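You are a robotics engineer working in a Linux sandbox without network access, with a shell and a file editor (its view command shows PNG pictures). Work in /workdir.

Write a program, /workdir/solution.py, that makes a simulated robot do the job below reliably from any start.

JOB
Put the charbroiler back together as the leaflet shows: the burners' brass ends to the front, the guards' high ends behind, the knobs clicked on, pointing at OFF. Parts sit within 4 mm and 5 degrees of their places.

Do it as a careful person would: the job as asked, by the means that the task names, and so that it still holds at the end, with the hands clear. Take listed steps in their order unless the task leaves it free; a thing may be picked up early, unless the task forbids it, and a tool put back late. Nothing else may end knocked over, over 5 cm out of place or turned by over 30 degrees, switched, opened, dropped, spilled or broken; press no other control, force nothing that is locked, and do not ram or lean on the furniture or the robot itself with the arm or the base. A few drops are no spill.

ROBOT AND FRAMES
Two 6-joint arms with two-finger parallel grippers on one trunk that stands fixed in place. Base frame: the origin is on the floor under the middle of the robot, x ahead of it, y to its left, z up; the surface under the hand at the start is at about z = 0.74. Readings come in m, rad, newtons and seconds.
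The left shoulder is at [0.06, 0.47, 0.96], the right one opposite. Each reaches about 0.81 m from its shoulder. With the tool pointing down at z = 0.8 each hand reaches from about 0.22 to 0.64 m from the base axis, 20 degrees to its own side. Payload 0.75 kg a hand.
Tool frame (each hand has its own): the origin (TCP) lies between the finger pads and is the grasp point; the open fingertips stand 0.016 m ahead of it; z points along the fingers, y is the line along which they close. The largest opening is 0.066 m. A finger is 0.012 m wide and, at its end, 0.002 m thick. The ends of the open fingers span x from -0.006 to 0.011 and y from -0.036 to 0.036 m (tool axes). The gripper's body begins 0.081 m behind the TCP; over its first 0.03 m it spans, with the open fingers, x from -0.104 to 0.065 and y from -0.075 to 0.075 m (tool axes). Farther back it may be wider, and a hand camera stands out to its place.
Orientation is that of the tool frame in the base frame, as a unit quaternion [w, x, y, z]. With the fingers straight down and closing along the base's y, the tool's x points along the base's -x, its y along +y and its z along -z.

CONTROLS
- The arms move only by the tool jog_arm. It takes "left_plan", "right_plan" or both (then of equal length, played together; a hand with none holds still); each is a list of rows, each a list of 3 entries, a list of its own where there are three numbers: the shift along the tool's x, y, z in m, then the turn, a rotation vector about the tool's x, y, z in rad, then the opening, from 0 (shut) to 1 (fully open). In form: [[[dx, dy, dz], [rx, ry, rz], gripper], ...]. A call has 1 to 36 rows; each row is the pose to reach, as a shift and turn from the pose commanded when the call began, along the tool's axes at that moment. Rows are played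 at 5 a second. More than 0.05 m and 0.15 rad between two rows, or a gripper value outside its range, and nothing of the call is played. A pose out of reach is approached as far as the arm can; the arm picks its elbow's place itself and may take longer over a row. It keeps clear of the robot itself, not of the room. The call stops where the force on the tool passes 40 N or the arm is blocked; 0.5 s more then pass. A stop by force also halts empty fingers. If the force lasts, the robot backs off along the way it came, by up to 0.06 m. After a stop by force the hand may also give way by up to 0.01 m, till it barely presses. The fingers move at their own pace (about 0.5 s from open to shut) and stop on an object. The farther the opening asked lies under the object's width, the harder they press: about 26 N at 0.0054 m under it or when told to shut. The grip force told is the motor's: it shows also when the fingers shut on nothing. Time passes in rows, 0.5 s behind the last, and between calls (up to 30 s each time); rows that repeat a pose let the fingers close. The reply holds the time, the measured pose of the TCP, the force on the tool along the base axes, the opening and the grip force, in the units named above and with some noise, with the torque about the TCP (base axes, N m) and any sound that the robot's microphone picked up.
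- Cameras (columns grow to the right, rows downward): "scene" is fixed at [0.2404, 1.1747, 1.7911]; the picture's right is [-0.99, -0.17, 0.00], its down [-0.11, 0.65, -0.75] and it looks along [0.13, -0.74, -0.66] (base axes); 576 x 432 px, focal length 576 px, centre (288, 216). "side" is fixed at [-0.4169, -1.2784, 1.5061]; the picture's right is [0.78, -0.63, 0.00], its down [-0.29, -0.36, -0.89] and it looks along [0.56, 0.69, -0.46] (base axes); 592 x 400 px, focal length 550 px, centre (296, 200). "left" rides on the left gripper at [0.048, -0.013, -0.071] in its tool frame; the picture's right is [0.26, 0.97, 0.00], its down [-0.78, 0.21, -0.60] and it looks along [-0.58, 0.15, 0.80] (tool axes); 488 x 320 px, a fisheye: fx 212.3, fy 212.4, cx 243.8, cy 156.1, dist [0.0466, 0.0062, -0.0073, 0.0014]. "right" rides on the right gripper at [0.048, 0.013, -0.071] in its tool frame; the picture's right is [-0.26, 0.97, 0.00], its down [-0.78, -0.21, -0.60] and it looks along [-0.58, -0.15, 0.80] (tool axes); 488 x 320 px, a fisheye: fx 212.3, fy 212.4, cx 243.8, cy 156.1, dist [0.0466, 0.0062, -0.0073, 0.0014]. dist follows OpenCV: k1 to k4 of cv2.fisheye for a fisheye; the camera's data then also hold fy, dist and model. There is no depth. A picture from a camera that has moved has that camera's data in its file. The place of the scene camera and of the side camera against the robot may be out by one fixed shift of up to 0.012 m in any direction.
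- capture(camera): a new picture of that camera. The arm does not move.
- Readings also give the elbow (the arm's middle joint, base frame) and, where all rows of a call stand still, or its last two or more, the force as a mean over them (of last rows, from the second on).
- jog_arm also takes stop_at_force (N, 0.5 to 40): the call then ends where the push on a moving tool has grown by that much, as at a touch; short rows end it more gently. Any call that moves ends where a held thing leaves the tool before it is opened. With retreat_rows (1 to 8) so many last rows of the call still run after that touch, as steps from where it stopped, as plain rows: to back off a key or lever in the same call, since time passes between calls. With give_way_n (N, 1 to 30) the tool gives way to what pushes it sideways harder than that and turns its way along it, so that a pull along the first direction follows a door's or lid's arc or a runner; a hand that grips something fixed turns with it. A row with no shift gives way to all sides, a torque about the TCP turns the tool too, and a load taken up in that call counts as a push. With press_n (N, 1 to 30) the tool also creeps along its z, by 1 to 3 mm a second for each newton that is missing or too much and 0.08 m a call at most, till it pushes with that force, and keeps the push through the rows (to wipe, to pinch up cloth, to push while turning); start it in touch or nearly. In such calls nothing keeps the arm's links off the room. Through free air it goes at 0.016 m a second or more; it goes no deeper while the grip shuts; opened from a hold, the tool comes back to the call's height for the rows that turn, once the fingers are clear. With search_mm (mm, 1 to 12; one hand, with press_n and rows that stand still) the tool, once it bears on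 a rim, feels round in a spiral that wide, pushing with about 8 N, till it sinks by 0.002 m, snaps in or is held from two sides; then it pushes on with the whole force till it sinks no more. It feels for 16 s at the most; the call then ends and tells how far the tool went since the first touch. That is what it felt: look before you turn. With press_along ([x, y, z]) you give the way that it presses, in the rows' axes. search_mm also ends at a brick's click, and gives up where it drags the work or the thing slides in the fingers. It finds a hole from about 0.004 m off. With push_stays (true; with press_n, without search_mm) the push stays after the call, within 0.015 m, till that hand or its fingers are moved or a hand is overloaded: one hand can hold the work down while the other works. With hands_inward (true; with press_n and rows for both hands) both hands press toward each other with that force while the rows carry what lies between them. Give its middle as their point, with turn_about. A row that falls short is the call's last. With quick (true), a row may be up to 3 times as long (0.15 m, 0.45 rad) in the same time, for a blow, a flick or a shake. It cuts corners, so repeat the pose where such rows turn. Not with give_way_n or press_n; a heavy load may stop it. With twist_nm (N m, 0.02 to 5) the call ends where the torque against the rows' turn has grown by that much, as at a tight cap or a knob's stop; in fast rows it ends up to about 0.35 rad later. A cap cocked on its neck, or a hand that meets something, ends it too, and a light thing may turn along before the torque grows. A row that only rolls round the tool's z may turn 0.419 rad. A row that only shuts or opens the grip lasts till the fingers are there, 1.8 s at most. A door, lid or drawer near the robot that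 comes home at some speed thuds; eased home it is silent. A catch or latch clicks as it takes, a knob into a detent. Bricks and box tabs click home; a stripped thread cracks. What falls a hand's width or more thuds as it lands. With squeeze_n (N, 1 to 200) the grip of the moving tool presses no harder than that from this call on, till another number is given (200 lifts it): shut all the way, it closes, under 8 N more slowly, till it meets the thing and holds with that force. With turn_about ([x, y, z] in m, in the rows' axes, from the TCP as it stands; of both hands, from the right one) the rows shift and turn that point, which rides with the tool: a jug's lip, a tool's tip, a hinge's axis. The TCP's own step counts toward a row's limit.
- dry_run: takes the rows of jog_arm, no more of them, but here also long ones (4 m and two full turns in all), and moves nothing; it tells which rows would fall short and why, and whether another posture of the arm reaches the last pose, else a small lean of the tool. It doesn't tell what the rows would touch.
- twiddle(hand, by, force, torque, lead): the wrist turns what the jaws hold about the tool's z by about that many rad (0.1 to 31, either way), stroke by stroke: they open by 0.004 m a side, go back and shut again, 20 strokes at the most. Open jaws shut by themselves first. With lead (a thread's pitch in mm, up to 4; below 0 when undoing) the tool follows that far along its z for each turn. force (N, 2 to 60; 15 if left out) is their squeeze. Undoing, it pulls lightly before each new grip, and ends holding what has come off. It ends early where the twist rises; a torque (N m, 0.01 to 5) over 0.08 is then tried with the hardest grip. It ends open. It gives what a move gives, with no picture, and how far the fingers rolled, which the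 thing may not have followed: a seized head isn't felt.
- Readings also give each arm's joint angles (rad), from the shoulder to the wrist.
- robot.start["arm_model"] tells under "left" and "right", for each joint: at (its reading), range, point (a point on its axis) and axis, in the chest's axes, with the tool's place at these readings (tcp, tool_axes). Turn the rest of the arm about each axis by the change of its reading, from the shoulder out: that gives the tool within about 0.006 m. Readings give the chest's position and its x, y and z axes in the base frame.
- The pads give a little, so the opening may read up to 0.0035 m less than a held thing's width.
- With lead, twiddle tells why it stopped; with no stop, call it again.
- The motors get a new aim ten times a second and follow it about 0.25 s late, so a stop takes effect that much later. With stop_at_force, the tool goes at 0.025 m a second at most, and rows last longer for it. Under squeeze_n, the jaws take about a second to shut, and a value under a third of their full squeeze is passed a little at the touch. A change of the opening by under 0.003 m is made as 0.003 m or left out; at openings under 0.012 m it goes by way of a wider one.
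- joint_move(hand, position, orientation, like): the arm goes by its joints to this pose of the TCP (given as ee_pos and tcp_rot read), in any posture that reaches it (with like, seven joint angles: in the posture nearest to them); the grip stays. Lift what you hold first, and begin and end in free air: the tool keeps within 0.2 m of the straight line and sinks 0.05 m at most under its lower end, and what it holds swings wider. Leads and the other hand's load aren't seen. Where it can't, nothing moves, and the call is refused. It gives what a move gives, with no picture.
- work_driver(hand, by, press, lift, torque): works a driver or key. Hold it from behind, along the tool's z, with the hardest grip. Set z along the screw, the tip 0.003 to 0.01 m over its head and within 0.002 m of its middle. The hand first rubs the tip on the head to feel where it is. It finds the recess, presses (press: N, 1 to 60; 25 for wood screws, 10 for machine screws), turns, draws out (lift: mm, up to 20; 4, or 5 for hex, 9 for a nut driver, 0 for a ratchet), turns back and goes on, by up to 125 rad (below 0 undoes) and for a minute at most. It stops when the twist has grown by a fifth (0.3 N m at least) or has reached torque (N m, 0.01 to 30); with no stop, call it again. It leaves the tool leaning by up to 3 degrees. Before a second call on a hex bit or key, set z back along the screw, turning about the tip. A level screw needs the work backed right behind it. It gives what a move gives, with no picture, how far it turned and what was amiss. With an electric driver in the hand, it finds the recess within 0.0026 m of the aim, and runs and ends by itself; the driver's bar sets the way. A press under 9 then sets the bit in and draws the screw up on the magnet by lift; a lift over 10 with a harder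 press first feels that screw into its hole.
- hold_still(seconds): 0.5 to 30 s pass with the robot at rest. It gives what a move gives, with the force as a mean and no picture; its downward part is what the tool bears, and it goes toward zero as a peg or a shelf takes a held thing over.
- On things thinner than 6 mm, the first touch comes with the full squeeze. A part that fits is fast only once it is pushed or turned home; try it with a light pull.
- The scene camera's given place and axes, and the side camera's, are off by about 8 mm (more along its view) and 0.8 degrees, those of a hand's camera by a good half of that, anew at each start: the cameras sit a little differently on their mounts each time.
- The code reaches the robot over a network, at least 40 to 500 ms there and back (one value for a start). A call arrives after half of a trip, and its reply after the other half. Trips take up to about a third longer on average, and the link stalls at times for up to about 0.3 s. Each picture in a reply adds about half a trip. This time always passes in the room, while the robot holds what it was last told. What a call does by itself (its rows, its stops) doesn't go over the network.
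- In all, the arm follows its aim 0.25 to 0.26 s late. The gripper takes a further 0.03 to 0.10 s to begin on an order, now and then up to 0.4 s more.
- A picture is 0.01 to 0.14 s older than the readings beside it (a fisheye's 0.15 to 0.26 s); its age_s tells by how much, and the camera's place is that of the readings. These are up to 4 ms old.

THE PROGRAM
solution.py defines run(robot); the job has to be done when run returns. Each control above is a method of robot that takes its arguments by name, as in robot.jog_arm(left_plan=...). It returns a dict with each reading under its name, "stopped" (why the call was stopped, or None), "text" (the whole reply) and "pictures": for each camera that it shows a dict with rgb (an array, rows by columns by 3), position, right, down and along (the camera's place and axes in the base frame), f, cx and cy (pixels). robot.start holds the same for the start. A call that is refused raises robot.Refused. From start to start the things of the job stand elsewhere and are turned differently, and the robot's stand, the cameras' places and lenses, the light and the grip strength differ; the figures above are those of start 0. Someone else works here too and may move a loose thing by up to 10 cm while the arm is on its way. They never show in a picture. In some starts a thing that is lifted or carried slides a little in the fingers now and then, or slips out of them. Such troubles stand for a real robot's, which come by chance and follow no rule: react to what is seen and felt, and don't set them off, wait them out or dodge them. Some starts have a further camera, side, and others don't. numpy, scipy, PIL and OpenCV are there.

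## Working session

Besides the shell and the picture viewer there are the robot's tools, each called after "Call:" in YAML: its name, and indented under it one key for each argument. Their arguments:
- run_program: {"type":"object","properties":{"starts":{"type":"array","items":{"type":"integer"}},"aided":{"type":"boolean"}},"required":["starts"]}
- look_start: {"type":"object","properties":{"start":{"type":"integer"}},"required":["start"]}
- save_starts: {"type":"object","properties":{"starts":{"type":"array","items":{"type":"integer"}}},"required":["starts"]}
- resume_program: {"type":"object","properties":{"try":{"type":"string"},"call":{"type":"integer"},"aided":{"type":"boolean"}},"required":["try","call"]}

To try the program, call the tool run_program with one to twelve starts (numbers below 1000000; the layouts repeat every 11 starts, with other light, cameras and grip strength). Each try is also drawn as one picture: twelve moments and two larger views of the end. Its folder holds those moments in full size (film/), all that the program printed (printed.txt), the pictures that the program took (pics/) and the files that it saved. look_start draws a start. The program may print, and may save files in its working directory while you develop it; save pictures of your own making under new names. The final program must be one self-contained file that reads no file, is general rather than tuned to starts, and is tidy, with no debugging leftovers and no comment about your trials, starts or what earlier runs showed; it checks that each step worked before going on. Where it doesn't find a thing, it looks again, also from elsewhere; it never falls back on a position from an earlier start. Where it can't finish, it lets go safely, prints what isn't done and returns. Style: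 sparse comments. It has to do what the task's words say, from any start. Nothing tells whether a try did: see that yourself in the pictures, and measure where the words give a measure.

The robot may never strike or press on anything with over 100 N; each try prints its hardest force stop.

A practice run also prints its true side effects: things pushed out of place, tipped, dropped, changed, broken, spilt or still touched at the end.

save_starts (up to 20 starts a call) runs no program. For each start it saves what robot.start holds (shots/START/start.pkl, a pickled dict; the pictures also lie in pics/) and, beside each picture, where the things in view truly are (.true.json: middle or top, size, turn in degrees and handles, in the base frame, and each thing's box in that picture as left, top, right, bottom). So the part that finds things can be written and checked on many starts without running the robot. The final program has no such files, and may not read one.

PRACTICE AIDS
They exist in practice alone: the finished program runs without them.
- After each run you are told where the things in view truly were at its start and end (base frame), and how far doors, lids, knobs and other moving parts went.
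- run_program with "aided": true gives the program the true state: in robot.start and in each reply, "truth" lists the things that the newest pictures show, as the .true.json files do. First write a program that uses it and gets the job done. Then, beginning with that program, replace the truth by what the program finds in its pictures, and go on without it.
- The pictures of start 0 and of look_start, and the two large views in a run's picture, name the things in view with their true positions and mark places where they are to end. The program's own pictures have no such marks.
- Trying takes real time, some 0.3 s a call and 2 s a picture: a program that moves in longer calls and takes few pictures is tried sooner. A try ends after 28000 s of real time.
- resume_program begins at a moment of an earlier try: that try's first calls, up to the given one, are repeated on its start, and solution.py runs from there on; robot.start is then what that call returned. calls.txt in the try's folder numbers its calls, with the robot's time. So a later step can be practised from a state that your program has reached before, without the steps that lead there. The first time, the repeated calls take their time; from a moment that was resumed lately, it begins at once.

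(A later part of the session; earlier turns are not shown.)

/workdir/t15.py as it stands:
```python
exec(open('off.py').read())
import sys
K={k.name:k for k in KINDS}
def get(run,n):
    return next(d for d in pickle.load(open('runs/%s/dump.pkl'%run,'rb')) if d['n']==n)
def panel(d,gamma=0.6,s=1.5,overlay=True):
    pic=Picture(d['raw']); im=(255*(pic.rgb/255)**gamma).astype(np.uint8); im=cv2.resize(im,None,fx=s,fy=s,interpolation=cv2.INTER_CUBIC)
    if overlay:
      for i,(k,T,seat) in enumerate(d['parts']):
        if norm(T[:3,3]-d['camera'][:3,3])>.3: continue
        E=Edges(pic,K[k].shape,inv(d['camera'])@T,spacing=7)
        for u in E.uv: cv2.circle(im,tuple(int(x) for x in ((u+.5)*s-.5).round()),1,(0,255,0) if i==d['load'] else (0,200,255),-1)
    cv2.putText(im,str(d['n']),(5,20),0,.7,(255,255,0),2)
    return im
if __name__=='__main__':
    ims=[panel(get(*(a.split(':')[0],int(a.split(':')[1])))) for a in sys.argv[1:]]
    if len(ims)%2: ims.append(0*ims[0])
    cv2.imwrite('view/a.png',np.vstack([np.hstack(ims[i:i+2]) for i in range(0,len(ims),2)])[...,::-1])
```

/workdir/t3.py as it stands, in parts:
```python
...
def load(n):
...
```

```bash
cd /workdir && cat src/g_plan.py; cat dev/dbg.py dev/only.py; cat t24.py
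```

```text
# ---------------------------------------------------------------- planning

def way_out(tool):
    """The steepest way that keeps the fingers on their own sides of a part."""
    return unit(UP - tool[:3, 1] * tool[2, 1])


def strain(q):
    """How awkward postures are: stretched out, or near a joint's limit."""
    near = np.maximum(1 - np.minimum(q - LOWEST, HIGHEST - q) / (0.3, 0.2, 0.3, 0.3, 0.45, 0.3), 0)
    stretched = np.maximum(ELBOW_SET + 0.95 - q[..., 2], 0) / 0.4
    return np.where(allowed(q, -0.06), 2 * (near ** 2).sum(-1) + 3 * stretched ** 2, np.inf)


def rolled(angle, height):
    return frame(height * UP) @ frame(R=rx(angle)) @ frame(-height * UP)


class Stance:
    """One way to have a part at a spot: by which arm and grasp, how wide the fingers open there
    and how far above it the hand moves freely."""

    def __init__(self, spot, pose, arm, grasp, width):
        self.spot, self.pose, self.arm, self.grasp, self.width = spot, pose, arm, grasp, width
        self.opening = self.hover = None

    def approach(self, kind, height):
        """The part's pose on its way here; a guard keeps off the back plate."""
        off = 12 * MM if kind is GUARD and self.spot.seat is not None else 0
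        return shifted(self.pose, height * UP - off * self.pose[:3, 0])

    def rate(self, bench, part):
        """Works out opening and hover, and tells how risky the stance is."""
        arm, tool, seated = self.arm, self.pose @ self.grasp, self.spot.seat is not None
        postures = arm.joints(np.array([shifted(tool, h * MM * way_out(tool)) for h in (0, 12, 30)]))
        if not allowed(postures).all():
            return np.inf
        margin = 0.5 * MM
        for gap in np.array([2.5, 3.5, 5] if part.kind is GRATE else [2.5, 3.5, 5, 7]) * MM:
            opening, room = min(self.width + 2 * gap, FULL_OPENING), gap
            for k, q in enumerate(postures):
                room = min(room, bench.room(arm, q, opening, part, reach=room) + (2.5 * MM if k == 0 else 0))
                if room <= margin:
                    break
            if room <= margin:
                break
            margin, self.opening = room, opening
        if self.opening is None:
            return np.inf
        raised = self.pose[2, 3] - self.spot.pose[2, 3]
        for hover in (part.kind.gates[0] + 14 * MM - raised if seated else 50 * MM) + np.arange(7) * 12 * MM:
            q = arm.joints(self.approach(part.kind, hover) @ self.grasp)
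            if allowed(q) and bench.room(arm, q, self.opening, part, inv(self.grasp), 7 * MM) > 6 * MM:
                self.hover = hover
                return (max(4 * MM - margin, 0) / (2 * MM)) ** 2
        return np.inf


class Spot:
    """A place where a part may rest, with the cost of each way to lie there, arm and grasp."""

    def __init__(self, bench, weight, pose, ways, grasps, widths, seat=None):
        self.arms, self.pose, self.grasps, self.widths, self.seat = bench.arms, pose, grasps, widths, seat
        self.poses = np.array([pose @ T for T, _ in ways])
        tools = self.poses[:, None] @ grasps
        own = np.array([np.broadcast_to(cost, len(grasps)) for _, cost in ways])
        own = np.where(self.blocked(bench.body, tools), np.inf, own)
        postures = np.stack([arm.joints(tools) for arm in self.arms], 1)
        self.cost = strain(postures) + own[:, None]
        self.least = self.cost.min(0)
        self.postures = np.take_along_axis(postures, self.cost.argmin(0)[None, ..., None], 0)[0]
        self.weak = effort(self.postures, weight) > np.array([[arm.stall - 0.002] for arm in self.arms])
        self.stances = {}

    def leg(self, onward):
        """Costs of carrying the part on from here; an arm too weak to lift it can only reach farther out."""
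        stuck = (onward.postures[..., 1] < self.postures[..., 1] - 0.02) | (self.pose[2, 3] < TABLE + 0.02)
        return self.least + onward.least + np.where(self.weak, np.where(stuck, np.inf, 1.0), 0)

    @staticmethod
    def blocked(body, tools):
        """A quick test for a hand in the robot's stand or in a side of the firebox."""
        corners = np.c_[HAND_CORNERS, np.ones(len(HAND_CORNERS))].T
        x, y, z = np.moveaxis((tools @ corners)[..., :3, :], -2, 0)
        stand = (x < STAND[0] + 10 * MM) & (np.abs(y) < STAND[1]) & (z < STAND[2] + 10 * MM)
        x, y, z = np.moveaxis((inv(body) @ tools @ corners)[..., :3, :], -2, 0) / MM
        wall = (np.abs(x) < 135) & (np.abs(y) > INNER - 2) & (np.abs(y) < OUTER + 2) & (z < WALL_TOP + 2)
        return (stand | wall).any(-1)

    def stance(self, bench, part, arm, grasp):
        """The best stance for an arm and grasp, or None if checking it has changed its cost."""
        key = self.cost[:, arm, grasp].argmin(), arm, grasp
        if key not in self.stances:
            self.stances[key] = Stance(self, self.poses[key[0]], self.arms[arm], self.grasps[grasp], self.widths[grasp])
            risk = self.stances[key].rate(bench, part)
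            if risk:
                self.cost[key] += risk
                self.least[arm, grasp] = self.cost[:, arm, grasp].min()
                return None
        return self.stances[key]


class Plan:
    """The cheapest way to bring a part to one of the given seats, directly or by way of a resting place.
    Without seats, the cheapest way to set it down."""
    RELAY = 2.5

    def __init__(self, bench, part, seats, limit=25):
        self.bench, self.part = bench, part
        kind, arms = part.kind, bench.arms
        holder = next((arm for arm in arms if arm.part is part), None)
        grasps, widths, costs = kind.grasps, kind.widths, kind.grasp_costs
        if holder:
            grasps, widths = np.array([inv(holder.held), *grasps]), np.r_[holder.width, widths]
            costs = np.r_[0, costs]
        spot = lambda pose, ways, seat=None: Spot(bench, kind.weight, pose, ways, grasps, widths, seat)
        touch = carry(kind.grasps[len(kind.grasps) // 2], FINGERTIP)[2] + 4 * MM
        start = spot(part.pose, [(rolled(t, touch), self.tilt_cost(t, widths)) for t in kind.tilts])
        if holder:
            start.least[:] = np.inf
            start.least[arms.index(holder), 0] = 0
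            start.postures[:], start.weak[:] = holder.q, not holder.can_lift(holder.q)
        ends = [spot(bench.body @ kind.seats[k], self.ways_in(), k) for k in seats]
        relays = [spot(pose, [(np.eye(4), self.RELAY / 2 + cost)]) for pose, cost in self.shelves()]
        if holder:
            relays.append(spot(part.home, [(np.eye(4), self.RELAY)]))
        routes = [(start, end) for end in ends or relays] + [(start, relay, end) for relay in relays for end in ends]
        self.cost, self.steps = np.inf, []
        queue = [(0, k) for k in range(len(routes))]
        while queue:
            spots = routes[queue[0][1]]
            legs = [a.leg(b) + costs for a, b in zip(spots, spots[1:])]
            cost = sum(leg.min() for leg in legs)
            if cost > limit:
                heapq.heappop(queue)
            elif cost > queue[0][0]:
                heapq.heapreplace(queue, (cost, queue[0][1]))
            else:
                choices = [np.unravel_index(leg.argmin(), leg.shape) for leg in legs]
                wanted = [(s, c) for k, c in enumerate(choices) for s in spots[k:k + 2]][bool(holder):]
                if all(s.stance(bench, part, *c) for s, c in wanted[::-1]):
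                    self.cost, self.steps = cost, [s.stance(bench, part, *c) for s, c in wanted]
                    break

    @staticmethod
    def tilt_cost(tilt, widths):
        return np.where(widths * abs(tilt) > 13 * MM, np.inf, (tilt * (widths + 40 * MM) / (11 * MM)) ** 2)

    def ways_in(self):
        kind, ways = self.part.kind, []
        for turn, (roll, shift, height) in itertools.product(kind.turns, kind.askew):
            T = frame((0, shift, 0), rx(roll)) @ turn
            cost = (roll / (9 * DEG)) ** 2 + (height / (10 * MM)) ** 2 + (height > 7 * MM)
            ways.append((shifted(T, (height - carry(T, kind.shape.corners)[:, 2].min()) * UP), cost))
        return ways

    def shelves(self):
        kind = self.part.kind
        places = both_ways((50,) if kind is KNOB else (0, 35, 70))
        for y, yaw in itertools.product(places, range(0, 360, 90) if kind is KNOB else (90, 270)):
            pose = self.bench.body @ flat(kind.shelf, y * MM, yaw * DEG, LEDGE * MM)
            if self.bench.gap(carry(pose, kind.points) + 4 * MM * UP, self.part, 4 * MM) > 2 * MM:
                yield pose, (y / 70) ** 2 / 2


class Rake:
    """A way to draw a part that lies too far off or too near, with the fingertips set behind an edge of it.
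    Open fingers keep it straight; shut ones reach farther. It goes lengthwise first if a corner is in the way."""
    OPEN = [(56 * MM, 0, offset) for offset in (0, -15, 15)]
    SHUT = [(0, yaw, offset) for offset in (0, -40, 40, -80, 80) for yaw in (0, -20, 20)]

    def __init__(self, bench, part):
        self.bench, self.part, self.known = bench, part, {}
        self.arm = min(bench.arms, key=lambda arm: norm(arm.shoulder - part.pose[:3, 3]))
        self.points = part.points() + 2 * MM * UP
        self.spare = min(bench.gap(self.points, part, 8 * MM), 8 * MM) - MM
        for length in sorted(both_ways((0, 3, 6, 9, 12, 15)), key=abs):
            way = [part.pose[:3, 0] * 0.01 * k * np.sign(length) for k in range(abs(length) + 1)]
            self.lengthwise = length != 0
            if all(map(self.free, way)) and self.across(way[-1]):
                if not length or self.choose(way, self.side, self.OPEN + self.SHUT):
                    return
        self.tools = []

    def free(self, shift):
        return self.bench.gap(self.points + shift, self.part, 8 * MM) > self.spare

    def awkward(self, shift):
        place = self.part.pose[:3, 3] + shift
        easy = 0.42 if self.part.kind is GRATE else 0.55
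        return max(norm((place - self.arm.shoulder)[:2]) - easy, 0) + max(0.31 - place[0], 0)

    def across(self, start):
        ways = []
        for side, slant in itertools.product(SIDES, both_ways((0, 15, 30))):
            step, way = self.part.pose[:3, :3] @ rz(slant * DEG) @ (0, side * 0.01, 0), [start]
            while self.awkward(way[-1] + step) < self.awkward(way[-1]) and self.free(way[-1] + step):
                way.append(way[-1] + step)
            if self.awkward(way[-1]) < min(0.06, self.awkward(0) - 0.01):
                ways.append((self.awkward(way[-1]) + abs(slant) / 3000, side, way))
        ways.sort(key=lambda w: w[0])
        return (any(self.choose(way, side, self.OPEN) for _, side, way in ways)
                or any(self.choose(way[:6], side, self.SHUT) for _, side, way in ways))

    def choose(self, way, side, styles):
        places = [shifted(self.part.pose, step) for step in way[:-1:3] + way[-1:]]
        for opening, yaw, offset in styles:
            hooks = [frame((offset * MM, 0, 0)) @ self.hooks(side, opening, yaw + turn) for turn in (90, 270)]
            self.tools = min((self.follow(places, poses, opening) for poses in hooks), key=lambda f: f[0])[1]
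            if self.tools:
                self.shift, self.side, self.opening = way[-1], side, opening
                return True
        return False

    def hooks(self, side, opening, yaw):
        """Tool poses on the part, one for each lean."""
        if (side, opening, yaw) not in self.known:
            kind, poses = self.part.kind, []
            fingers = np.vstack(fingers_at(opening, FINGER_EDGES[FINGER_EDGES[:, 2] > -0.02]))
            for lean in range(-48, 49, 4):
                R = rz(yaw * DEG) @ ry(lean * DEG) @ DOWN
                y = -14 * side if kind is RADIANT else np.clip(10 * R[1, 2], -5, 5)
                depths = (frame(np.array([0, y, z]) * MM - R @ FINGERTIP, R) for z in range(11, 60))
                poses.append(next(T for T in depths if kind.shape.distance(carry(T, fingers)).min() > -MM))
            self.known[side, opening, yaw] = np.array(poses)
        return self.known[side, opening, yaw]

    def follow(self, places, hooks, opening):
        total, tools = 0, []
        for place in places:
            postures = self.arm.joints(place @ hooks)
            costs = strain(postures) + 3 * (1 + hooks[:, 2, 2])
            clear = (k for k in np.argsort(costs) if costs[k] < np.inf
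                     and self.bench.room(self.arm, postures[k], opening, self.part, reach=5 * MM) > 4 * MM)
            k = next(clear, None)
            if k is None:
                return np.inf, []
            total, tools = total + costs[k], tools + [place @ hooks[k]]
        return total, tools


def find_route(bench, arm, goal, margin=20 * MM):
    """Joint angles that take the hand and its load to the goal, up and over what is in the way."""
    room = lambda q, reach: bench.room(arm, q, arm.opening, arm.part, arm.held, reach)
    stop = lambda q: (q, arm.tool(q)[:3, 3], room(q, margin) - 1.5 * MM)

    def free(a, b, widening=0.15):
        length = arm.stride(a[0], b[0])
        if b[0][1] < a[0][1] - 0.004 and not (arm.can_lift(a[0]) and arm.can_lift(b[0])):
            return False
        spans = [(0, length)]
        for low, high in spans:
            middle = (low + high) / 2
            q = a[0] + (b[0] - a[0]) * middle / max(length, MM)
            place = arm.tool(q)[:3, 3]
            need = min(margin, *(least + widening * norm(place - p) for _, p, least in (a, b)))
            spare = room(q, need + 30 * MM) - need
            if spare < 0:
                return False
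            step = max(spare, 5 * MM)
            spans += [span for span in ((low, middle - step), (middle + step, high)) if span[0] < span[1]]
        return True

    def ladder(q, climbing):
        rungs = [stop(q)]
        for _ in range(8):
            last, tool = rungs[-1][0], shifted(arm.tool(rungs[-1][0]), 30 * MM * UP)
            wrist = tool[:3, 3] - HAND * tool[:3, 2] - arm.shoulder
            q = arm.joints(shifted(tool, -unit(wrist) * max(norm(wrist) - 0.585, 0)))
            if (q[1] < last[1]) == climbing and not (arm.can_lift(last) and arm.can_lift(q)):
                q = with_shoulder(last, last[1], 30 * MM)
            rung = stop(q)
            if not allowed(q, 0.1) or not 0.01 < np.abs(q - last).max() < 1 or rung[2] < min(rungs[0][2], 4 * MM):
                break
            if not (free(rungs[-1], rung, 0) if climbing else free(rung, rungs[-1], 0)):
                break
            rungs.append(rung)
        return rungs

    def drawn_in(q):
        return stop(np.r_[q[0], 0.1, 1.4, q[3:]])

    if goal[1] < arm.q[1] and not arm.can_lift(arm.q):
        goal = with_shoulder(goal, arm.q[1], 0)
    if free(stop(arm.q), stop(goal)):
        return [goal]
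    out, back = ladder(arm.q, True), ladder(goal, False)
    pairs = sorted(itertools.product(range(len(out)), range(len(back))), key=sum)
    for shares in ((), (0.5,), (0, 1)):
        for i, j in pairs:
            hubs = [drawn_in(out[i][0] + (back[j][0] - out[i][0]) * share) for share in shares]
            stops = [out[i], *hubs, back[j]]
            if all(hub[2] > 0.8 * margin for hub in hubs) and all(map(free, stops, stops[1:])):
                # Stopping twice at a corner keeps the arm from cutting it.
                return [q for q, _, _ in out[1:i + 1] + stops[i == 0:] + back[:j + 1][::-1]]
    if margin > 10 * MM:
        return find_route(bench, arm, goal, margin / 2)
    raise Halted(f'the {arm.hand} arm has no clear way')


def viewpoints(bench, arm, part):
    """Postures near the present one, first those from which the camera would place a part's ends best."""
    tool, shape, rated = arm.tool(), part.kind.shape, []
    pic = Picture(bench.robot.start['pictures'][arm.hand])
    bench.hide_fingers(pic, arm)
    axes = rz(yaw_of(tool))
    ends = np.vstack([adjoint(frame(-end))[:3] for end in part.kind.ends(np.eye(4))])
    for away, aside, up, tip in itertools.product((0, 60, 120), (0, -70, 70), (0, 50), (0, -15, 15)):
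        q = arm.joints(shifted(tool, axes @ (away, aside, up) * MM) @ frame(R=ry(tip * DEG)))
        if allowed(q, -0.05) and bench.room(arm, q, arm.opening) > 12 * MM:
            into = inv(arm.camera(q))
            edges = Edges(pic, shape, into @ part.pose, [(BODY, into @ bench.body)], spacing=8)
            if len(edges) > 15:
                info = edges.J.T @ (edges.J * edges.weights(0, np.full(len(edges), 0.3), 1)[:, None])
                doubt = np.trace(ends @ np.linalg.inv(info + np.linalg.inv(spread(5, 3))) @ ends.T) ** 0.5
                rated.append((doubt / MM + 0.1 * strain(q) + arm.stride(arm.q, q), q))
    chosen = []
    for _, q in sorted(rated, key=lambda r: r[0]):
        if all(norm(arm.camera(q)[:3, 3] - arm.camera(other)[:3, 3]) > 55 * MM for other in chosen):
            chosen.append(q)
    return chosen or [arm.q]


# ======== development hooks
import pickle, time, traceback
np.set_printoptions(precision=1, suppress=True, linewidth=200)
KNAME = {'tube burner': 'burner', 'flame radiant': 'radiant', 'cast iron grate': 'grate', 'splash guard': 'guard', 'grease trough': 'trough', 'gas knob': 'knob'}
class Spy:
    def __init__(s, robot): s.r, s.start, s.Refused, s.n, s.truth, s.last, s.t = robot, robot.start, robot.Refused, 0, robot.start.get('truth'), robot.start, 0
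    def __getattr__(s, name):
        def call(**kw):
            s.n += 1
            r = getattr(s.r, name)(**kw)
            if name == 'capture': s.truth, s.raw = r.get('truth'), r['pictures'][kw['camera']]
            else:
                s.last, s.t = r, r.get('time_s', s.t)
                extra = [l for l in r['text'].split('\n') if any(w in l.lower() for w in ('sound', 'heard', 'click', 'thud', 'reach', 'short', 'left the', 'slid'))]
                if r.get('stopped') or extra or len(kw) > 1 and name == 'jog_arm': log('!!', name, r.get('stopped'), ' / '.join(l for l in r['text'].split('\n') if not l.startswith(('left_', 'right_', 'chest', 'time_s')))[:330])
            return r
        return call
SPY = None; W = np.eye(4); DUMP = []; JOB = None
def log(*a): print('%4d' % SPY.n, *a, flush=True, file=OUT)
def true_poses():
    return [(KNAME[t['name']], flat(t['centre'][0], t['centre'][1], (t['yaw'] + (0 if t['name'] == 'grease trough' else 90)) * DEG, t['foot_top_z'][0]), t) for t in SPY.truth or [] if t['name'] in KNAME]
def versus(part):
    c = [(norm((inv(W) @ T)[:3, 3] - part.pose[:3, 3]), inv(W) @ T, t) for k, T, t in true_poses() if k == part.kind.name]
    if not c: return ''
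    d, T, t = min(c, key=lambda x: x[0])
    if d > .06: return 'true: none near'
    T = min((T @ u for u in part.kind.turns), key=lambda U: norm(U - part.pose))
    mid = carry(part.pose, (part.kind.shape.low + part.kind.shape.high) / 2)
    e = (np.r_[T[:2, 3], t['centre'][2]] - mid) @ rz(yaw_of(part.pose))
    return 'true-mine %s yaw %.1f' % (e / MM, wrap(yaw_of(T) - yaw_of(part.pose)) / DEG)
def desc(s):
    G = s.grasp; rel = inv(s.spot.pose) @ s.pose
    return '%s p%.0f r%.0f o%.0f w%.0f t%.0f z%.0f op%.1f h%.0f' % (s.arm.hand[0], np.arcsin(G[2, 0]) / DEG, np.arcsin(G[2, 1]) / DEG, carry(G, FINGERTIP - (0, 0, .004))[0] / MM, s.width / MM, np.arcsin(rel[2, 1]) / DEG, rel[2, 3] / MM, (s.opening - s.width) / 2 / MM, s.hover / MM)
def hook(cls, name):
    def deco(f):
        old = getattr(cls, name); setattr(cls, name, lambda *a, **k: f(old, *a, **k))
    return deco
def tw(T): d = untwist(T); return np.r_[d[:3] / MM, d[3:] / DEG]
FITS = []
@hook(Fit, '__init__')
def _(old, s, pic, shape, guess, cov, *a, **k):
    old(s, pic, shape, guess, cov, *a, **k); FITS.append((shape, s, guess)); del FITS[:-30]
@hook(Job, 'survey')
def _(old, job):
    global W, JOB
    JOB = job; old(job); b = job.bench
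    log('survey', {k.name: b.missing(k) for k in KINDS if b.missing(k)}, 'body', b.body[:2, 3] / MM, '%.2f' % (yaw_of(b.body) / DEG), 'cpu %.0f' % time.process_time())
    tr = [(KNAME[t['name']], np.array(t['centre'][:2])) for t in SPY.start.get('truth') or [] if t['name'] in KNAME]
    if tr:
        pairs = [(p.pose[:2, 3], min((c for k, c in tr if k == p.kind.name), key=lambda c: norm(c - p.pose[:2, 3]), default=np.zeros(2))) for p in b.parts]
        A, B = map(np.array, zip(*[(a, c) for a, c in pairs if norm(a - c) < .03]))
        a, c = A - A.mean(0), B - B.mean(0); yaw = np.arctan2((a[:, 0] * c[:, 1] - a[:, 1] * c[:, 0]).sum(), (a * c).sum())
        W = frame(np.r_[B.mean(0) - rz(yaw)[:2, :2] @ A.mean(0), 0], rz(yaw))
        log('W', tw(W), 'rms %.1f' % (np.sqrt(((A @ W[:2, :2].T + W[:2, 3] - B) ** 2).mean()) / MM), 'true body', (W @ b.body)[:2, 3] / MM, '%.2f' % (yaw_of(W @ b.body) / DEG))
TARGET = None
@hook(Bench, 'look')
def _(old, b, arm, *a, **k):
    before, held = arm.tool(), arm.held; del FITS[:]
    v = old(b, arm, *a, **k)
    f = [f for s, f, g in FITS if s is BODY]
    txt = 'look ' + ('body n%d s%.2f' % (f[-1].count, f[-1].support) if f else '') + ' dtool %s' % tw(inv(before) @ arm.tool())
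    if arm.part:
        f = [f for s, f, g in FITS if s is arm.part.kind.shape]
        if f: txt += ' | load s%.2f/%d d%s' % (arm.load_support, len(f), tw(inv(PADS) @ arm.held @ inv(held) @ PADS))
        if TARGET is not None: m = arm.part.kind.misfit(arm.part.pose, TARGET) / MM; txt += ' | x%.1f y%.1f,%.1f z%.1f,%.1f' % (m[:, 0].mean(), *m[:, 1], *m[:, 2])
        txt += ' ' + versus(arm.part)
    log(txt)
    DUMP.append(dict(n=SPY.n, raw=SPY.raw, hand=arm.hand, q=arm.q, camera=v.camera, cov=v.cov, mount=arm.mount, opening=arm.opening, held=arm.held, load=b.parts.index(arm.part) if arm.part else None, body=b.body, parts=[(p.kind.name, p.pose, p.seat) for p in b.parts], truth=SPY.truth, W=W))
    return v
@hook(Bench, 'measure')
def _(old, b, part, *a, **k):
    before = part.pose; del FITS[:]
    ok = old(b, part, *a, **k); f = max((f for s, f, g in FITS if s is part.kind.shape), key=lambda f: f.merit)
    log('measure', part.kind.name, bool(ok), 'n%d s%.2f' % (f.count, f.support), 'd', tw(inv(before) @ part.pose), versus(part)); return ok
@hook(Plan, '__init__')
def _(old, P, b, part, *a, **k):
    t = time.process_time(); old(P, b, part, *a, **k)
    log('PLAN', part.kind.name, (part.pose[:3, 3] / MM).round(), 'cost %.1f %.1fs' % (P.cost, time.process_time() - t), 'seat', P.steps[-1].spot.seat if P.steps else None, ' | '.join(desc(s) for s in P.steps))
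@hook(Job, 'put')
def _(old, job, stance, *a):
    global TARGET
    TARGET = stance.pose
    try: return old(job, stance, *a)
    finally: TARGET = None
@hook(Arm, 'set_fingers')
def _(old, arm, w):
    before = arm.tool(); old(arm, w)
    if w == 0 or arm.part: log('fingers %.1f -> %.1f' % (w / MM, arm.opening / MM), 'F%.0f' % SPY.last[arm.hand + '_gripper_force'], 'moved', tw(inv(before) @ arm.tool()))
@hook(Arm, 'creep')
def _(old, arm, goal, point=None, *a, **k):
    old(arm, goal, point, *a, **k)
    p = goal[:3, 3] if point is None else point
    if VERBOSE: log('  creep err', (carry(arm.tool() @ inv(goal), p) - p) / MM, untwist(arm.tool() @ inv(goal))[3:] / DEG)
MOVES = []
@hook(Arm, 'move')
def _(old, arm, path, pace=FAST, touching=False):
    q0, c0, side = arm.q, unchain(arm.command), arm.play.side
    try: old(arm, path, pace, touching)
    except Halted: snap('halt', hand=arm.hand, q0=q0, path=path); raise
    MOVES.append(dict(n=SPY.n, t=SPY.t, hand=arm.hand, q0=q0, c0=c0, side0=side, side=arm.play.side, path=np.array(path), c=unchain(arm.command), q=arm.q, pace=pace, rest=0, free=not touching, load=arm.part and arm.part.kind.name, held=arm.held, force=SPY.last[arm.hand + '_wrist_force']))
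@hook(Rake, '__init__')
def _(old, r, b, part):
    old(r, b, part); log('RAKE', part.kind.name, (r.shift / MM, r.opening, r.lengthwise) if r.tools else None, [round(np.arccos(-T[2, 2]) / DEG) for T in r.tools])
def snap(why, **more):
    b = JOB.bench
    arms = [{k: v for k, v in a.__dict__.items() if k not in ('robot', 'play', 'part', 'sights')} for a in b.arms]
    SNAPS.append(dict(n=SPY.n, why=why, body=b.body, far=b.far, wide=b.wide, parts=[(p.kind.name, p.pose, p.seat, p.level, p.home) for p in b.parts], arms=arms, loads=[b.parts.index(a.part) if a.part in b.parts else None for a in b.arms], **more))
SNAPS = []
old_route = find_route
def find_route(bench, arm, goal, *a, **k):
    t = time.process_time()
    try: r = old_route(bench, arm, goal, *a, **k)
    except Halted: snap('route', hand=arm.hand, goal=goal); raise
    if time.process_time() - t > 3: log('slow route %.1f' % (time.process_time() - t))
    return r
@hook(Job, 'recover')
def _(old, job, trouble):
    log('TROUBLE', trouble); snap('trouble'); old(job, trouble)
@hook(Job, 'sits')
def _(old, job, part, arm):
    wanted = part.pose; ok = old(job, part, arm)
    log('SITS' if ok else 'MISSEATED', part.kind.name, tw(inv(wanted) @ part.pose), versus(part)); return ok
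@hook(Job, 'advance')
def _(old, job, kind):
    snap('advance'); old(job, kind)
@hook(Bench, 'search_table')
def _(old, b, *a, **k):
    n = len(b.parts); old(b, *a, **k)
    log('search', len(b.parts) - n, 'found; missing', {k.name: b.missing(k) for k in KINDS if b.missing(k)}, [(p.kind.name, (p.pose[:2, 3] / MM).round(), versus(p)) for p in b.parts[n:]] if n else '')
@hook(Job, 'install')
def _(old, job, kind):
    return old(job, kind) if not ONLY or kind.name in ONLY else True
def report():
    if not JOB or JOB.bench.body is None: return
    b = JOB.bench
    print('seated', ''.join(str(sum(p.seat is not None for p in b.parts if p.kind is k)) for k in KINDS), 'calls', SPY.n, 'sim %.0f cpu %.0f' % (SPY.t, time.process_time()))
ONLY = ()
VERBOSE = True
main = run
def run(robot):
    global SPY
    SPY = Spy(robot)
    global OUT
    OUT = open('log.txt', 'w')
    try: main(SPY)
    except Exception: print(traceback.format_exc()[-600:]); log(traceback.format_exc())
    log('END sim %.0f s cpu %.0f s' % (SPY.t, time.process_time()))
    report(); pickle.dump(dict(snaps=SNAPS, start={k: v for k, v in robot.start.items() if k != 'pictures'}, W=W), open('snaps.pkl', 'wb'))
    pickle.dump(DUMP, open('dump.pkl', 'wb')); pickle.dump(MOVES, open('moves.pkl', 'wb'))
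ONLY = ('guard','trough','knob')
exec(open('t15.py').read().split("if __name__")[0])
np.set_printoptions(precision=1,suppress=True,linewidth=200)
run,name,a,b=sys.argv[1],sys.argv[2],int(sys.argv[3]),int(sys.argv[4])
for d in pickle.load(open('runs/%s/dump.pkl'%run,'rb')):
    if d['load'] is not None and d['parts'][d['load']][0]==name and a<=d['n']<=b:
        T=d['parts'][d['load']][1]
        ts=[t for t in d['truth'] if KNAME.get(t['name'])==name]
        if not ts: continue
        t=min(ts,key=lambda t:norm(np.array(t['centre'])-T[:3,3]))
        B=d['W']@d['body']; rel=inv(d['body'])@T
        print(d['n'],'true foot/top',(np.array(t['foot_top_z'])-.74)/MM,'centre',carry(inv(B),np.array(t['centre']))/MM,'yaw',t['yaw'],'tilt',t.get('tilt'),'| mine',rel[:3,3]/MM,Rotation.from_matrix(rel[:3,:3]).as_euler('xyz')/DEG)
```

```bash
cd /workdir && cat src/c_vision.py src/d_search.py
```

```text
# ---------------------------------------------------------------- fitting models to pictures

class Picture:
    def __init__(self, data):
        self.rgb = data['rgb'].astype(np.float32)
        self.grey = self.rgb.mean(2)
        self.focal = np.array([data['f'], data.get('fy', data['f'])])
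        self.centre = np.array([data['cx'], data['cy']])
        self.dist = data['dist'] if data.get('model') == 'fisheye' else None
        axes = Rotation.from_matrix(np.array([data['right'], data['down'], data['along']]).T).as_matrix()
        self.pose = frame(data['position'], axes)
        self.free = np.zeros(self.grey.shape, np.uint8)
        self.free[2:-2, 2:-2] = 1
        if self.dist is not None:
            v, u = np.indices(self.grey.shape)
            self.free[np.hypot(u - self.centre[0], v - self.centre[1]) > 0.485 * self.grey.shape[1]] = 0
        fine = np.abs(self.grey - cv2.GaussianBlur(self.grey, (0, 0), 1.5))
        self.layers = None
        self.noise = 1.5 * np.median(fine[self.free > 0]) + 0.2

    def project(self, P):
        if self.dist is None:
            return P[..., :2] / np.maximum(P[..., 2:], 1e-3) * self.focal + self.centre
        r = np.maximum(np.hypot(P[..., 0], P[..., 1]), 1e-9)
        a = np.minimum(np.arctan2(r, P[..., 2]), 1.5)
        k, a2 = self.dist, a * a
        scale = a * (1 + a2 * (k[0] + a2 * (k[1] + a2 * (k[2] + a2 * k[3])))) / r
        return P[..., :2] * scale[..., None] * self.focal + self.centre

    def tones(self):
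        """Per pixel: log brightness, and how dark and how warm it is beside the pale table."""
        if self.layers is None:
            smooth = cv2.GaussianBlur(self.rgb, (0, 0), 0.7) + 4
            grey = smooth.mean(2)
            hue = (smooth[..., 0] - smooth[..., 2]) / grey
            seen = self.free > 0
            pale = np.percentile(grey[seen], 70)
            neutral = np.median(hue[seen & (grey > pale)])
            dark = np.clip((0.6 - grey / pale) / 0.25, 0, 1)
            warm = np.clip((hue - neutral - 0.08) / 0.15, 0, 1) * np.clip((grey / pale - 0.2) / 0.1, 0, 1)
            warm = np.maximum(warm, np.clip((grey - 240) / 12, 0, 1))
            self.layers = np.dstack([np.log(grey), dark * (1 - warm), warm]).astype(np.float32)
        return self.layers

    def hide(self, P, margin):
        """Takes what lies behind points (in the camera's frame) out of the picture."""
        outline = cv2.convexHull(np.clip(self.project(P), -2000, 2000).astype(np.int32))
        cv2.fillConvexPoly(self.free, outline, 0)
        cv2.polylines(self.free, [outline], True, 0, 2 * margin)

    def read(self, layer, uv):
        grid = uv.reshape(-1, uv.shape[-2], 2).astype(np.float32)
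        values = cv2.remap(layer, grid, None, cv2.INTER_LINEAR, borderMode=cv2.BORDER_REPLICATE)
        return values.reshape(uv.shape[:-1] + layer.shape[2:])

    def shows(self, uv):
        u, v = np.clip(np.rint(uv), 0, np.array(self.free.shape[::-1]) - 1).astype(int).reshape(-1, 2).T
        return self.free[v, u].reshape(uv.shape[:-1]) > 0


class Edges:
    """The edges of a shape that a picture should show at pose T (shape to camera)."""

    def __init__(self, pic, shape, T, others=(), backlit=False, spacing=3.0):
        self.pic, self.shape = pic, shape
        eye = inv(T)[:3, 3]
        uv = pic.project(carry(T, shape.P))
        sight = eye - shape.P
        one, two = (shape.n1 * sight).sum(1) > 0, (shape.n2 * sight).sum(1) > 0
        facing = np.select([shape.kind == shape.ROUND, shape.kind == shape.MARK], [one != two, two], one | two)
        i = np.flatnonzero(facing & pic.shows(uv))
        cells = np.c_[shape.edge[i], uv[i] // spacing].astype(np.int64) @ (1 << 24, 1 << 12, 1)
        i = i[np.sort(np.unique(cells, return_index=True)[1])]
        lifted = shape.P[i] + shape.out[i] * 0.4 * MM
        hidden, backed = shape.crossed(lifted, eye) if len(i) else (np.zeros(0, bool),) * 2
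        for other, pose in others:
            if len(i):
                into = inv(pose) @ T
                before, behind = other.crossed(carry(into, lifted), inv(pose)[:3, 3])
                hidden, backed = hidden | before, backed | behind
        rim = (one != two)[i] & ~backed & np.isin(shape.kind[i], (shape.CREASE, shape.ROUND))
        keep = ~hidden & (rim | (not shape.outline_only))
        self.index, self.rim = i[keep], rim[keep]
        i = self.index
        kind, tone = shape.kind[i], shape.tone[i]
        self.sign = np.where(kind == shape.MARK, np.where(tone == 'white', -1, 1), self.rim & (tone == 'iron') & backlit)
        self.outward = np.where((kind == shape.MARK)[:, None], shape.n1[i], shape.out[i])
        self.edge = np.unique(shape.edge[i], return_inverse=True)[1]
        self.place(T)

    def __len__(self):
        return len(self.index)

    def place(self, T):
        P, R = self.shape.P[self.index], T[:3, :3]
        X = carry(T, P)
        self.uv = self.pic.project(X)
        slope = (self.pic.project(X[:, None] + 1e-5 * R.T) - self.uv[:, None]) / 1e-5
        self.along = unit(np.einsum('nk,nkc->nc', self.shape.T[self.index], slope))
        across = self.along[:, ::-1] * (1, -1)
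        flip = np.einsum('nk,nkc,nc->n', self.outward, slope, across) < 0
        self.across = np.where(flip[:, None], -across, across)
        g = np.einsum('nkc,nc->nk', slope, self.across)
        self.J = np.c_[g, np.cross(P, g)]

    def evidence(self, reach, step):
        """Edge strength across each point, for offsets from -reach to reach pixels."""
        pad = int(round(3 / step))
        offsets = np.arange(-int(reach / step) - pad, int(reach / step) + pad + 1) * step
        line = self.uv[:, None] + self.across[:, None] * offsets[:, None]
        band = line[:, None] + self.along[:, None, None] * np.arange(-3, 3.1, 1.5)[:, None, None]
        values = self.pic.read(self.pic.rgb, band).mean(1)
        first = gaussian_filter1d(values, 0.8 / step, axis=1, order=1) / step
        second = gaussian_filter1d(values - values.mean(1, keepdims=True), 1.0 / step, axis=1, order=2) / step ** 2
        strength = np.sqrt((first ** 2 + 1.5 * second ** 2).mean(2))
        signed = np.maximum(first.mean(2) * self.sign[:, None], 0)
        level = gaussian_filter1d(values.mean(2), 2 / step, axis=1)
        floor = 0.35 * self.pic.noise + 0.008 * level
        strength = np.where(self.sign[:, None] != 0, signed, strength)
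        floor = np.where(self.sign[:, None] != 0, floor + 0.04 * level, floor)
        inner = slice(pad, -pad)
        return offsets[inner], strength[:, inner], floor[:, inner], self.pic.shows(line)[:, inner]

    def match(self, window):
        """Offset of the likeliest edge near each point, and how clear it is (0 to 1)."""
        d, s, floor, shown = self.evidence(2.5 * window + 0.5, 0.5)
        peak = (s[:, 1:-1] >= s[:, :-2]) & (s[:, 1:-1] > s[:, 2:]) & shown[:, 1:-1]
        clear = (s ** 2 / (s ** 2 + 4 * floor ** 2))[:, 1:-1] * peak
        k = (clear * np.sqrt(s[:, 1:-1]) * np.exp(-0.5 * (d[1:-1] / window) ** 2)).argmax(1)
        n = np.arange(len(k))
        a, b, c = s[n, k], s[n, k + 1], s[n, k + 2]
        return d[k + 1] + np.clip(0.25 * (c - a) / np.maximum(2 * b - a - c, 1e-6), -0.25, 0.25), clear[n, k]

    def weights(self, offset, clear, window):
        """Inverse variances; the points of one edge share its error."""
        w = clear / (1 + (offset / window) ** 2) ** 2
        bias = 0.25 ** 2 + (0.2 * MM * norm(self.J[:, :3], axis=1)) ** 2
        return w / (0.7 ** 2 + np.bincount(self.edge, clear)[self.edge] * bias / 2)

    def search(self, cov, rng, tries):
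        """Twists within the covariance that lay the edges best on those of the picture."""
        root = np.linalg.cholesky(cov + 1e-14 * np.eye(6))
        A = self.J @ root
        reach = int(np.clip(3 * np.percentile(norm(A, axis=1), 80), 5, 45))
        _, s, floor, shown = self.evidence(reach, 1.0)
        table = s ** 2 / (s ** 2 + 9 * floor ** 2) * np.clip(s / gaussian_filter1d(s + 1e-3, 2.5, axis=1), 0, 1.6)
        table = (table - gaussian_filter1d(table, 6, axis=1)) * shown
        weight = 1 / np.sqrt(1 + np.bincount(self.edge)[self.edge] / 8)
        table = np.pad(table * weight[:, None], ((0, 0), (1, 1))).astype(np.float32)
        pick = rng.permutation(len(A))[:400]
        A, table = A[pick].astype(np.float32), table[pick]
        rows = np.arange(len(A)) * table.shape[1]
        gain = 60 / weight[pick].sum()
        sharp = A.T @ A / len(A)
        z = (rng.standard_normal((tries, 6)) * 1.2).astype(np.float32)
        z[0] = 0
        for blur, keep in ((2.5, 60), (1.6, 40), (1.0, 20), (0.6, 10), (0.6, 10)):
            soft = gaussian_filter1d(table, blur, axis=1).ravel() * max(blur, 1)
            columns = np.clip(z @ A.T + (reach + 1.5), 0, 2 * reach + 2).astype(np.int32)
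            score = gain * soft[columns + rows].sum(1) - 0.5 * (z ** 2).sum(1)
            order = np.argsort(-score)
            best = []
            while len(order) and len(best) < keep:
                best.append(z[order[0]])
                gap = z[order] - best[-1]
                order = order[((gap @ sharp) * gap).sum(1) > (0.8 * blur) ** 2]
            best = np.array(best)
            jitter = np.linalg.cholesky(np.linalg.inv(sharp / (0.45 * blur) ** 2 + 2 * np.eye(6)))
            z = np.vstack([best] * 60)
            z[len(best):] += rng.standard_normal((len(z) - len(best), 6)) @ jitter.T
        return best @ root.T


class Fit:
    """Pose of a shape in the camera's frame, from a guess with a covariance in the shape's own axes."""

    def __init__(self, pic, shape, guess, cov, others=(), backlit=False, tries=3000, runs=2):
        self.pose, self.cov, self.info = guess, cov, np.zeros((6, 6))
        self.count = self.support = self.rim_support = 0
        self.surprise, self.merit = 0.0, -np.inf
        self.pull = np.zeros(6)
        edges = Edges(pic, shape, guess, others, backlit)
        if len(edges) < 12:
            return
        starts = edges.search(cov, np.random.default_rng(0), tries)[:runs] if tries else np.zeros((1, 6))
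        prior = np.linalg.inv(cov + 1e-14 * np.eye(6))
        for start in starts:
            T = guess @ twist(start)
            edges = Edges(pic, shape, T, others, backlit)
            if len(edges) < 12:
                continue
            for window in (2.0, 1.4, 1.0, 1.0):
                offset, clear = edges.match(window)
                away = untwist(inv(guess) @ T)
                step = np.zeros(6)
                for _ in range(4):
                    w = edges.weights(offset - edges.J @ step, clear, window)
                    info = edges.J.T @ (edges.J * w[:, None])
                    step = np.linalg.solve(info + prior, edges.J.T @ (w * offset) - prior @ away)
                T = T @ twist(step)
                left = offset - edges.J @ step
                edges.place(T)
            away = untwist(inv(guess) @ T)
            hit = clear * np.exp(-0.5 * (left / 0.8) ** 2)
            share = 1 / np.sqrt(1 + np.bincount(edges.edge)[edges.edge] / 8)
            support = hit @ share / share.sum()
            merit = 80 * support - 0.5 * away @ prior @ away
            if merit > self.merit:
                self.pose, self.info, self.cov = T, info, np.linalg.inv(info + prior)
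                self.count, self.support, self.merit = len(edges), support, merit
                self.rim_support = hit[edges.rim].mean() if edges.rim.any() else 0
                self.surprise, self.pull = away @ prior @ away, prior @ away
                self.edges, self.hit = edges, hit


# ---------------------------------------------------------------- searching the table

class Overhead:
    """Pictures laid onto level planes, where edges at a plane's height agree from all views."""

    def __init__(self, views, x, y, cell=2 * MM):
        self.views, self.cell, self.levels = views, cell, {}
        self.x, self.y = np.arange(*x, cell), np.arange(*y, cell)
        self.grid = np.stack(np.meshgrid(self.x, self.y, [0.0], indexing='ij'), -1)[:, :, 0].astype(np.float32)
        self.open = np.ones(self.grid.shape[:2], np.uint8)

    def keep_to_table(self):
        _, _, dark, warm = self.level(TABLE)
        pale = cv2.morphologyEx((dark + warm < 0.3).astype(np.uint8), cv2.MORPH_OPEN, np.ones((5, 5), np.uint8))
        outlines = cv2.findContours(pale, cv2.RETR_EXTERNAL, cv2.CHAIN_APPROX_SIMPLE)[0]
        top = cv2.fillConvexPoly(0 * self.open, cv2.convexHull(max(outlines, key=cv2.contourArea)), 1)
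        self.open &= cv2.erode(top, np.ones((5, 5), np.uint8))

    def blank(self, P):
        cells = np.rint((P[:, 1::-1] - (self.y[0], self.x[0])) / self.cell).astype(np.int32)
        cv2.fillConvexPoly(self.open, cv2.convexHull(cells), 0)
        cv2.polylines(self.open, [cv2.convexHull(cells)], True, 0, 3)

    def level(self, z):
        """Edge direction (doubled angle, two layers), darkness and warmth of colour at a height."""
        key = int(round(z / (1.5 * self.cell)))
        if key not in self.levels:
            total, count = np.zeros((4,) + self.grid.shape[:2], np.float32), 1e-3
            for pic, camera in self.views:
                X = carry(inv(camera).astype(np.float32), self.grid + np.float32([0, 0, key * 1.5 * self.cell]))
                uv = pic.project(X)
                seen = cv2.erode(pic.shows(uv).astype(np.uint8), np.ones((3, 3), np.uint8)) * (X[..., 2] > 0)
                weight = (seen / (1 + (norm(X, axis=2) / pic.focal[0] / self.cell) ** 3)).astype(np.float32)
                grey, dark, warm = np.moveaxis(pic.read(pic.tones(), uv), 2, 0)
                gx, gy = np.gradient(grey)
                layers = [gx * gx - gy * gy, 2 * gx * gy, gx * gx + gy * gy]
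                a, b, power = (cv2.GaussianBlur(v, (0, 0), 0.7) for v in layers)
                scale = power + 0.012 ** 2 + 0.3 * cv2.GaussianBlur(power, (0, 0), 2)
                total += np.array([a / scale, b / scale, dark, warm]) * weight
                count = count + weight
            self.levels[key] = total / (count + 0.1)
        return self.levels[key]

    def scores(self, pattern, yaw, base):
        total = np.zeros(self.grid.shape[:2], np.float32)
        rows, columns = total.shape
        layers = {}
        for (x, y, z), angle, layer, weight in pattern:
            level = self.level(base + z)
            key = id(level), angle, layer
            if key not in layers:
                turn = np.float32(2 * (angle + yaw))
                layers[key] = self.open * (level[layer] if layer else level[0] * np.cos(turn) + level[1] * np.sin(turn))
            i, j = np.rint((rz(yaw) @ (x, y, 0))[:2] / self.cell).astype(int)
            if abs(i) < rows and abs(j) < columns:
                total[max(-i, 0):rows - max(i, 0), max(-j, 0):columns - max(j, 0)] += (
                    weight * layers[key][max(i, 0):rows + min(i, 0), max(j, 0):columns + min(j, 0)])
        return total

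    def find(self, shape, yaws, count, base=TABLE):
        """The likeliest level poses of a shape, best first."""
        pattern, found = top_pattern(shape), []
        for yaw in yaws:
            score = self.scores(pattern, yaw, base)
            peaks = np.flatnonzero(score == cv2.dilate(score, np.ones((9, 9), np.uint8)))
            for k in peaks[np.argsort(-score.flat[peaks])[:count]]:
                found.append((score.flat[k], flat(*self.grid.reshape(-1, 3)[k, :2], yaw, base)))
        ends, best = np.array([shape.low, shape.high]) * (1, 0, 0), []
        for score, T in sorted(found, key=lambda f: -f[0]):
            if all(norm(carry(T, ends) - carry(other, ends), axis=1).max() > 0.022 for _, other in best):
                best.append((score, T))
            if len(best) == count:
                break
        return best


def top_pattern(shape):
    """What marks a shape from above: (point, direction across the edge, layer, weight)."""
    rng = np.random.default_rng(0)
    P = shape.P + shape.out * 0.4 * MM
    open_above = ~shape.crossed(P, np.array([0.01, 0.01, 5.0]))[0]
    level = (np.abs(shape.T[:, 2]) < 0.5) & open_above & (shape.kind != shape.ROUND)
    across = np.round(np.arctan2(shape.T[:, 0], -shape.T[:, 1]) % np.pi, 2)
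    pattern = []
    for ends, share in ((False, 0.7), (True, 0.3)):
        i = np.flatnonzero(level & ((np.abs(shape.T[:, 1]) > 0.7) == ends))
        i = rng.permutation(i)[:int(110 * share)]
        pattern += [(shape.P[k], across[k], 0, share / len(i)) for k in i]
    middle = min(shape.high[2] / 2, 0.012)
    spots = rng.uniform(shape.low - 0.014, shape.high + 0.014, (4000, 3))
    spots[:, 2] = middle
    inside = np.maximum.reduceat(spots @ shape.planes[:, :3].T + shape.planes[:, 3], shape.starts, 1) < -2 * MM
    beside = spots[np.abs(shape.distance(spots) - 0.011) < 0.003][:24]
    for layer, tones in ((2, ('iron',)), (3, ('brass', 'copper'))):
        within = spots[inside[:, np.isin(shape.tones, tones)].any(1)][:24]
        if len(within):
            pattern += [(p, 0, layer, 0.6 / len(within)) for p in within]
            pattern += [(p, 0, layer, -0.5 / len(beside)) for p in beside]
    return pattern
```

```bash
cd /workdir && ls runs | tail -8; python3 -c "
import json,glob
f=sorted(glob.glob('shots/0/pics/*.true.json')+glob.glob('shots/0/*.true.json'))[0]
d=json.load(open(f))
for t in (d if isinstance(d,list) else d.get('things',d)):
    if t['name'] in('grease trough','splash guard'): print(t)
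"; cat lg.sh lr.sh; for r in runs/022*; do echo $r; python3 t24.py $(basename $r) trough 0 2000 | head -12; done
```

```text
020_start13
020_start16
021_start13
021_start16
022_start13
022_start14
022_start17
022_start20
{'name': 'splash guard', 'centre': [0.389, 0.393, 0.781], 'size': [0.024, 0.267, 0.082], 'yaw': -93.0, 'tilt': 0, 'foot_top_z': [0.74, 0.822], 'box': [346, 72, 421, 177]}
{'name': 'splash guard', 'centre': [0.561, 0.514, 0.781], 'size': [0.024, 0.267, 0.082], 'yaw': 57.0, 'tilt': 0, 'foot_top_z': [0.74, 0.822], 'box': [338, 157, 424, 209]}
{'name': 'grease trough', 'centre': [0.542, -0.752, 0.76], 'size': [0.2, 0.044, 0.04], 'yaw': 164.0, 'tilt': 0, 'foot_top_z': [0.74, 0.78], 'box': [-11, 95, 3, 137]}
#!/bin/bash
# usage: lg.sh run  -> key events
grep -E "PLAN|RAKE|TROUBLE|SITS|MISSEATED|!!|search|survey|Error|slow|END" /workdir/runs/$1/log.txt | cut -c1-${2:-170}
#!/bin/bash
# usage: lr.sh run a b -> log lines of calls a..b
awk -v a=$2 -v b=$3 '$1>=a && $1<=b' /workdir/runs/$1/log.txt | sed -E 's/ +/ /g; s/dtool \[[^]]*\] ?//; s/true-mine/T/' | cut -c1-${4:-190}
runs/022_start13
261 true foot/top [49. 91.] centre [  91.5 -618.4   70. ] yaw -2.0 tilt 1 | mine [  90.  -617.5   49.6] [ 0.9 -1.2 -2.3]
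264 true foot/top [105. 148.] centre [-163.5   -1.4  126. ] yaw 90.0 tilt 1 | mine [-164.3   -2.5  105.7] [-0.7  0.3 90. ]
268 true foot/top [ 84. 124.] centre [-164.5    0.6  104. ] yaw 90.0 tilt 0 | mine [-165.8   -0.1   84.4] [-0.4 -0.  90.2]
270 true foot/top [ 71. 120.] centre [-163.5    1.6   95. ] yaw 89.0 tilt 3 | mine [-164.7    2.    75. ] [-0.2 -2.8 90. ]
275 true foot/top [ 84. 125.] centre [-166.5   -0.4  105. ] yaw 90.0 tilt 1 | mine [-167.6   -1.6   84.6] [-0.2  0.2 90.4]
277 true foot/top [ 68. 112.] centre [-165.5   -0.4   90. ] yaw 90.0 tilt 1 | mine [-167.1   -3.2   69.5] [-0.1  0.4 90.4]
runs/022_start14
239 true foot/top [52. 97.] centre [ 151.7 -567.2   74. ] yaw -28.0 tilt 1 | mine [ 152.4 -564.    53.8] [ -1.5   0.3 152.4]
242 true foot/top [103. 146.] centre [-163.4    0.8  124. ] yaw 90.0 tilt 1 | mine [-166.    -0.7  107.1] [ -0.4   0.3 -89.9]
244 true foot/top [101. 142.] centre [-162.4    0.8  122. ] yaw 90.0 tilt 1 | mine [-165.    -1.4  106.1] [ -0.5   0.2 -89.8]
249 true foot/top [ 81. 139.] centre [-164.4    4.8  110. ] yaw 89.0 tilt 27 | mine [-170.8    5.8   90.6] [ -0.7   2.1 -89.5]
254 true foot/top [ 78. 138.] centre [-164.4    1.8  108. ] yaw 89.0 tilt 34 | mine [-170.1    2.2   88.5] [ -0.5   1.  -89.1]
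259 true foot/top [ 76. 139.] centre [-164.4    1.8  107. ] yaw 90.0 tilt 40 | mine [-168.4    2.2   84.7] [ -0.4   0.4 -90.2]
264 true foot/top [ 75. 139.] centre [-164.4    1.8  107. ] yaw 90.0 tilt 40 | mine [-168.6    2.2   84.8] [ -0.8   1.  -89.8]
269 true foot/top [ 99. 140.] centre [-156.4   -7.2  120. ] yaw 90.0 tilt 1 | mine [-160.    -9.3  108.3] [ -6.3  -0.3 -90.5]
271 true foot/top [ 97. 140.] centre [-157.4   -7.2  119. ] yaw 90.0 tilt 5 | mine [-160.    -2.8  111.3] [ -0.1   7.1 -90.2]
273 true foot/top [ 96. 140.] centre [-158.4   -6.2  118. ] yaw 90.0 tilt 6 | mine [-159.3   -4.3  105.4] [  1.5   2.2 -90.5]
278 true foot/top [ 81. 138.] centre [-163.4   -2.2  110. ] yaw 90.0 tilt 31 | mine [-167.    -4.2   86.6] [ -1.2  -0.2 -90.1]
283 true foot/top [ 79. 137.] centre [-163.4    1.8  108. ] yaw 90.0 tilt 34 | mine [-167.     6.    88.8] [ -0.2   5.6 -89.5]
runs/022_start17
298 true foot/top [49. 89.] centre [  92.8 -583.2   69. ] yaw -14.0 tilt 0 | mine [  88.  -583.7   49. ] [ -0.6  -0.6 165.4]
300 true foot/top [106. 148.] centre [-161.8    3.1  127. ] yaw 90.0 tilt 1 | mine [-162.5    3.7  106.3] [  0.    0.5 -90.7]
304 true foot/top [ 85. 127.] centre [-163.7   -0.9  106. ] yaw 90.0 tilt 1 | mine [-165.4    0.2   84.7] [  0.1   0.2 -90. ]
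306 true foot/top [ 71. 113.] centre [-163.7    0.1   92. ] yaw 90.0 tilt 1 | mine [-164.7    0.4   70.8] [ -0.   -0.4 -90. ]
runs/022_start20
189 true foot/top [ 54. 102.] centre [ 153.6 -581.1   78. ] yaw -132.0 tilt 6 | mine [ 154.8 -583.4   58.4] [-7.1 -1.4 47.8]
192 true foot/top [104. 146.] centre [-162.6    1.8  125. ] yaw -90.0 tilt 1 | mine [-163.2    0.7  105.4] [ 1.3  0.1 89.6]
197 true foot/top [ 89. 139.] centre [-164.6    3.8  114. ] yaw -90.0 tilt 15 | mine [-167.6    3.3   91. ] [-0.5  0.5 90.6]
202 true foot/top [ 87. 139.] centre [-164.6    3.8  113. ] yaw -90.0 tilt 17 | mine [-167.7    2.6   91.7] [-0.2  0.6 90.5]
207 true foot/top [ 82. 138.] centre [-166.6    2.8  110. ] yaw -90.0 tilt 26 | mine [-170.2    2.7   91.3] [ 0.5 -3.6 91.2]
212 true foot/top [ 79. 138.] centre [-165.6    3.8  108. ] yaw -91.0 tilt 31 | mine [-170.     8.2   88.3] [ 1.  -4.9 90.7]
214 true foot/top [ 76. 138.] centre [-166.6    2.8  107. ] yaw -91.0 tilt 35 | mine [-170.4    8.9   85.7] [ 0.5 -6.7 90.6]
217 true foot/top [ 93. 140.] centre [-159.6   -9.2  117. ] yaw -90.0 tilt 10 | mine [-161.2   -6.    95.7] [ 0.3  0.5 89.6]
222 true foot/top [ 87. 140.] centre [-162.6   -5.2  113. ] yaw -90.0 tilt 20 | mine [-164.8   -1.5   89.7] [ 0.2  0.  90.1]
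225 true foot/top [ 82. 139.] centre [-163.6   -3.2  110. ] yaw -90.0 tilt 28 | mine [-167.7   -2.6   85. ] [ 0.2 -1.3 90.7]
230 true foot/top [ 82. 138.] centre [-163.6   -0.2  110. ] yaw -90.0 tilt 28 | mine [-168.     0.9   84.2] [ 1.  -1.4 90.7]
235 true foot/top [ 88. 140.] centre [-161.6    0.8  114. ] yaw -90.0 tilt 18 | mine [-163.9    2.1   92.3] [-1.2 -1.2 90.5]
```

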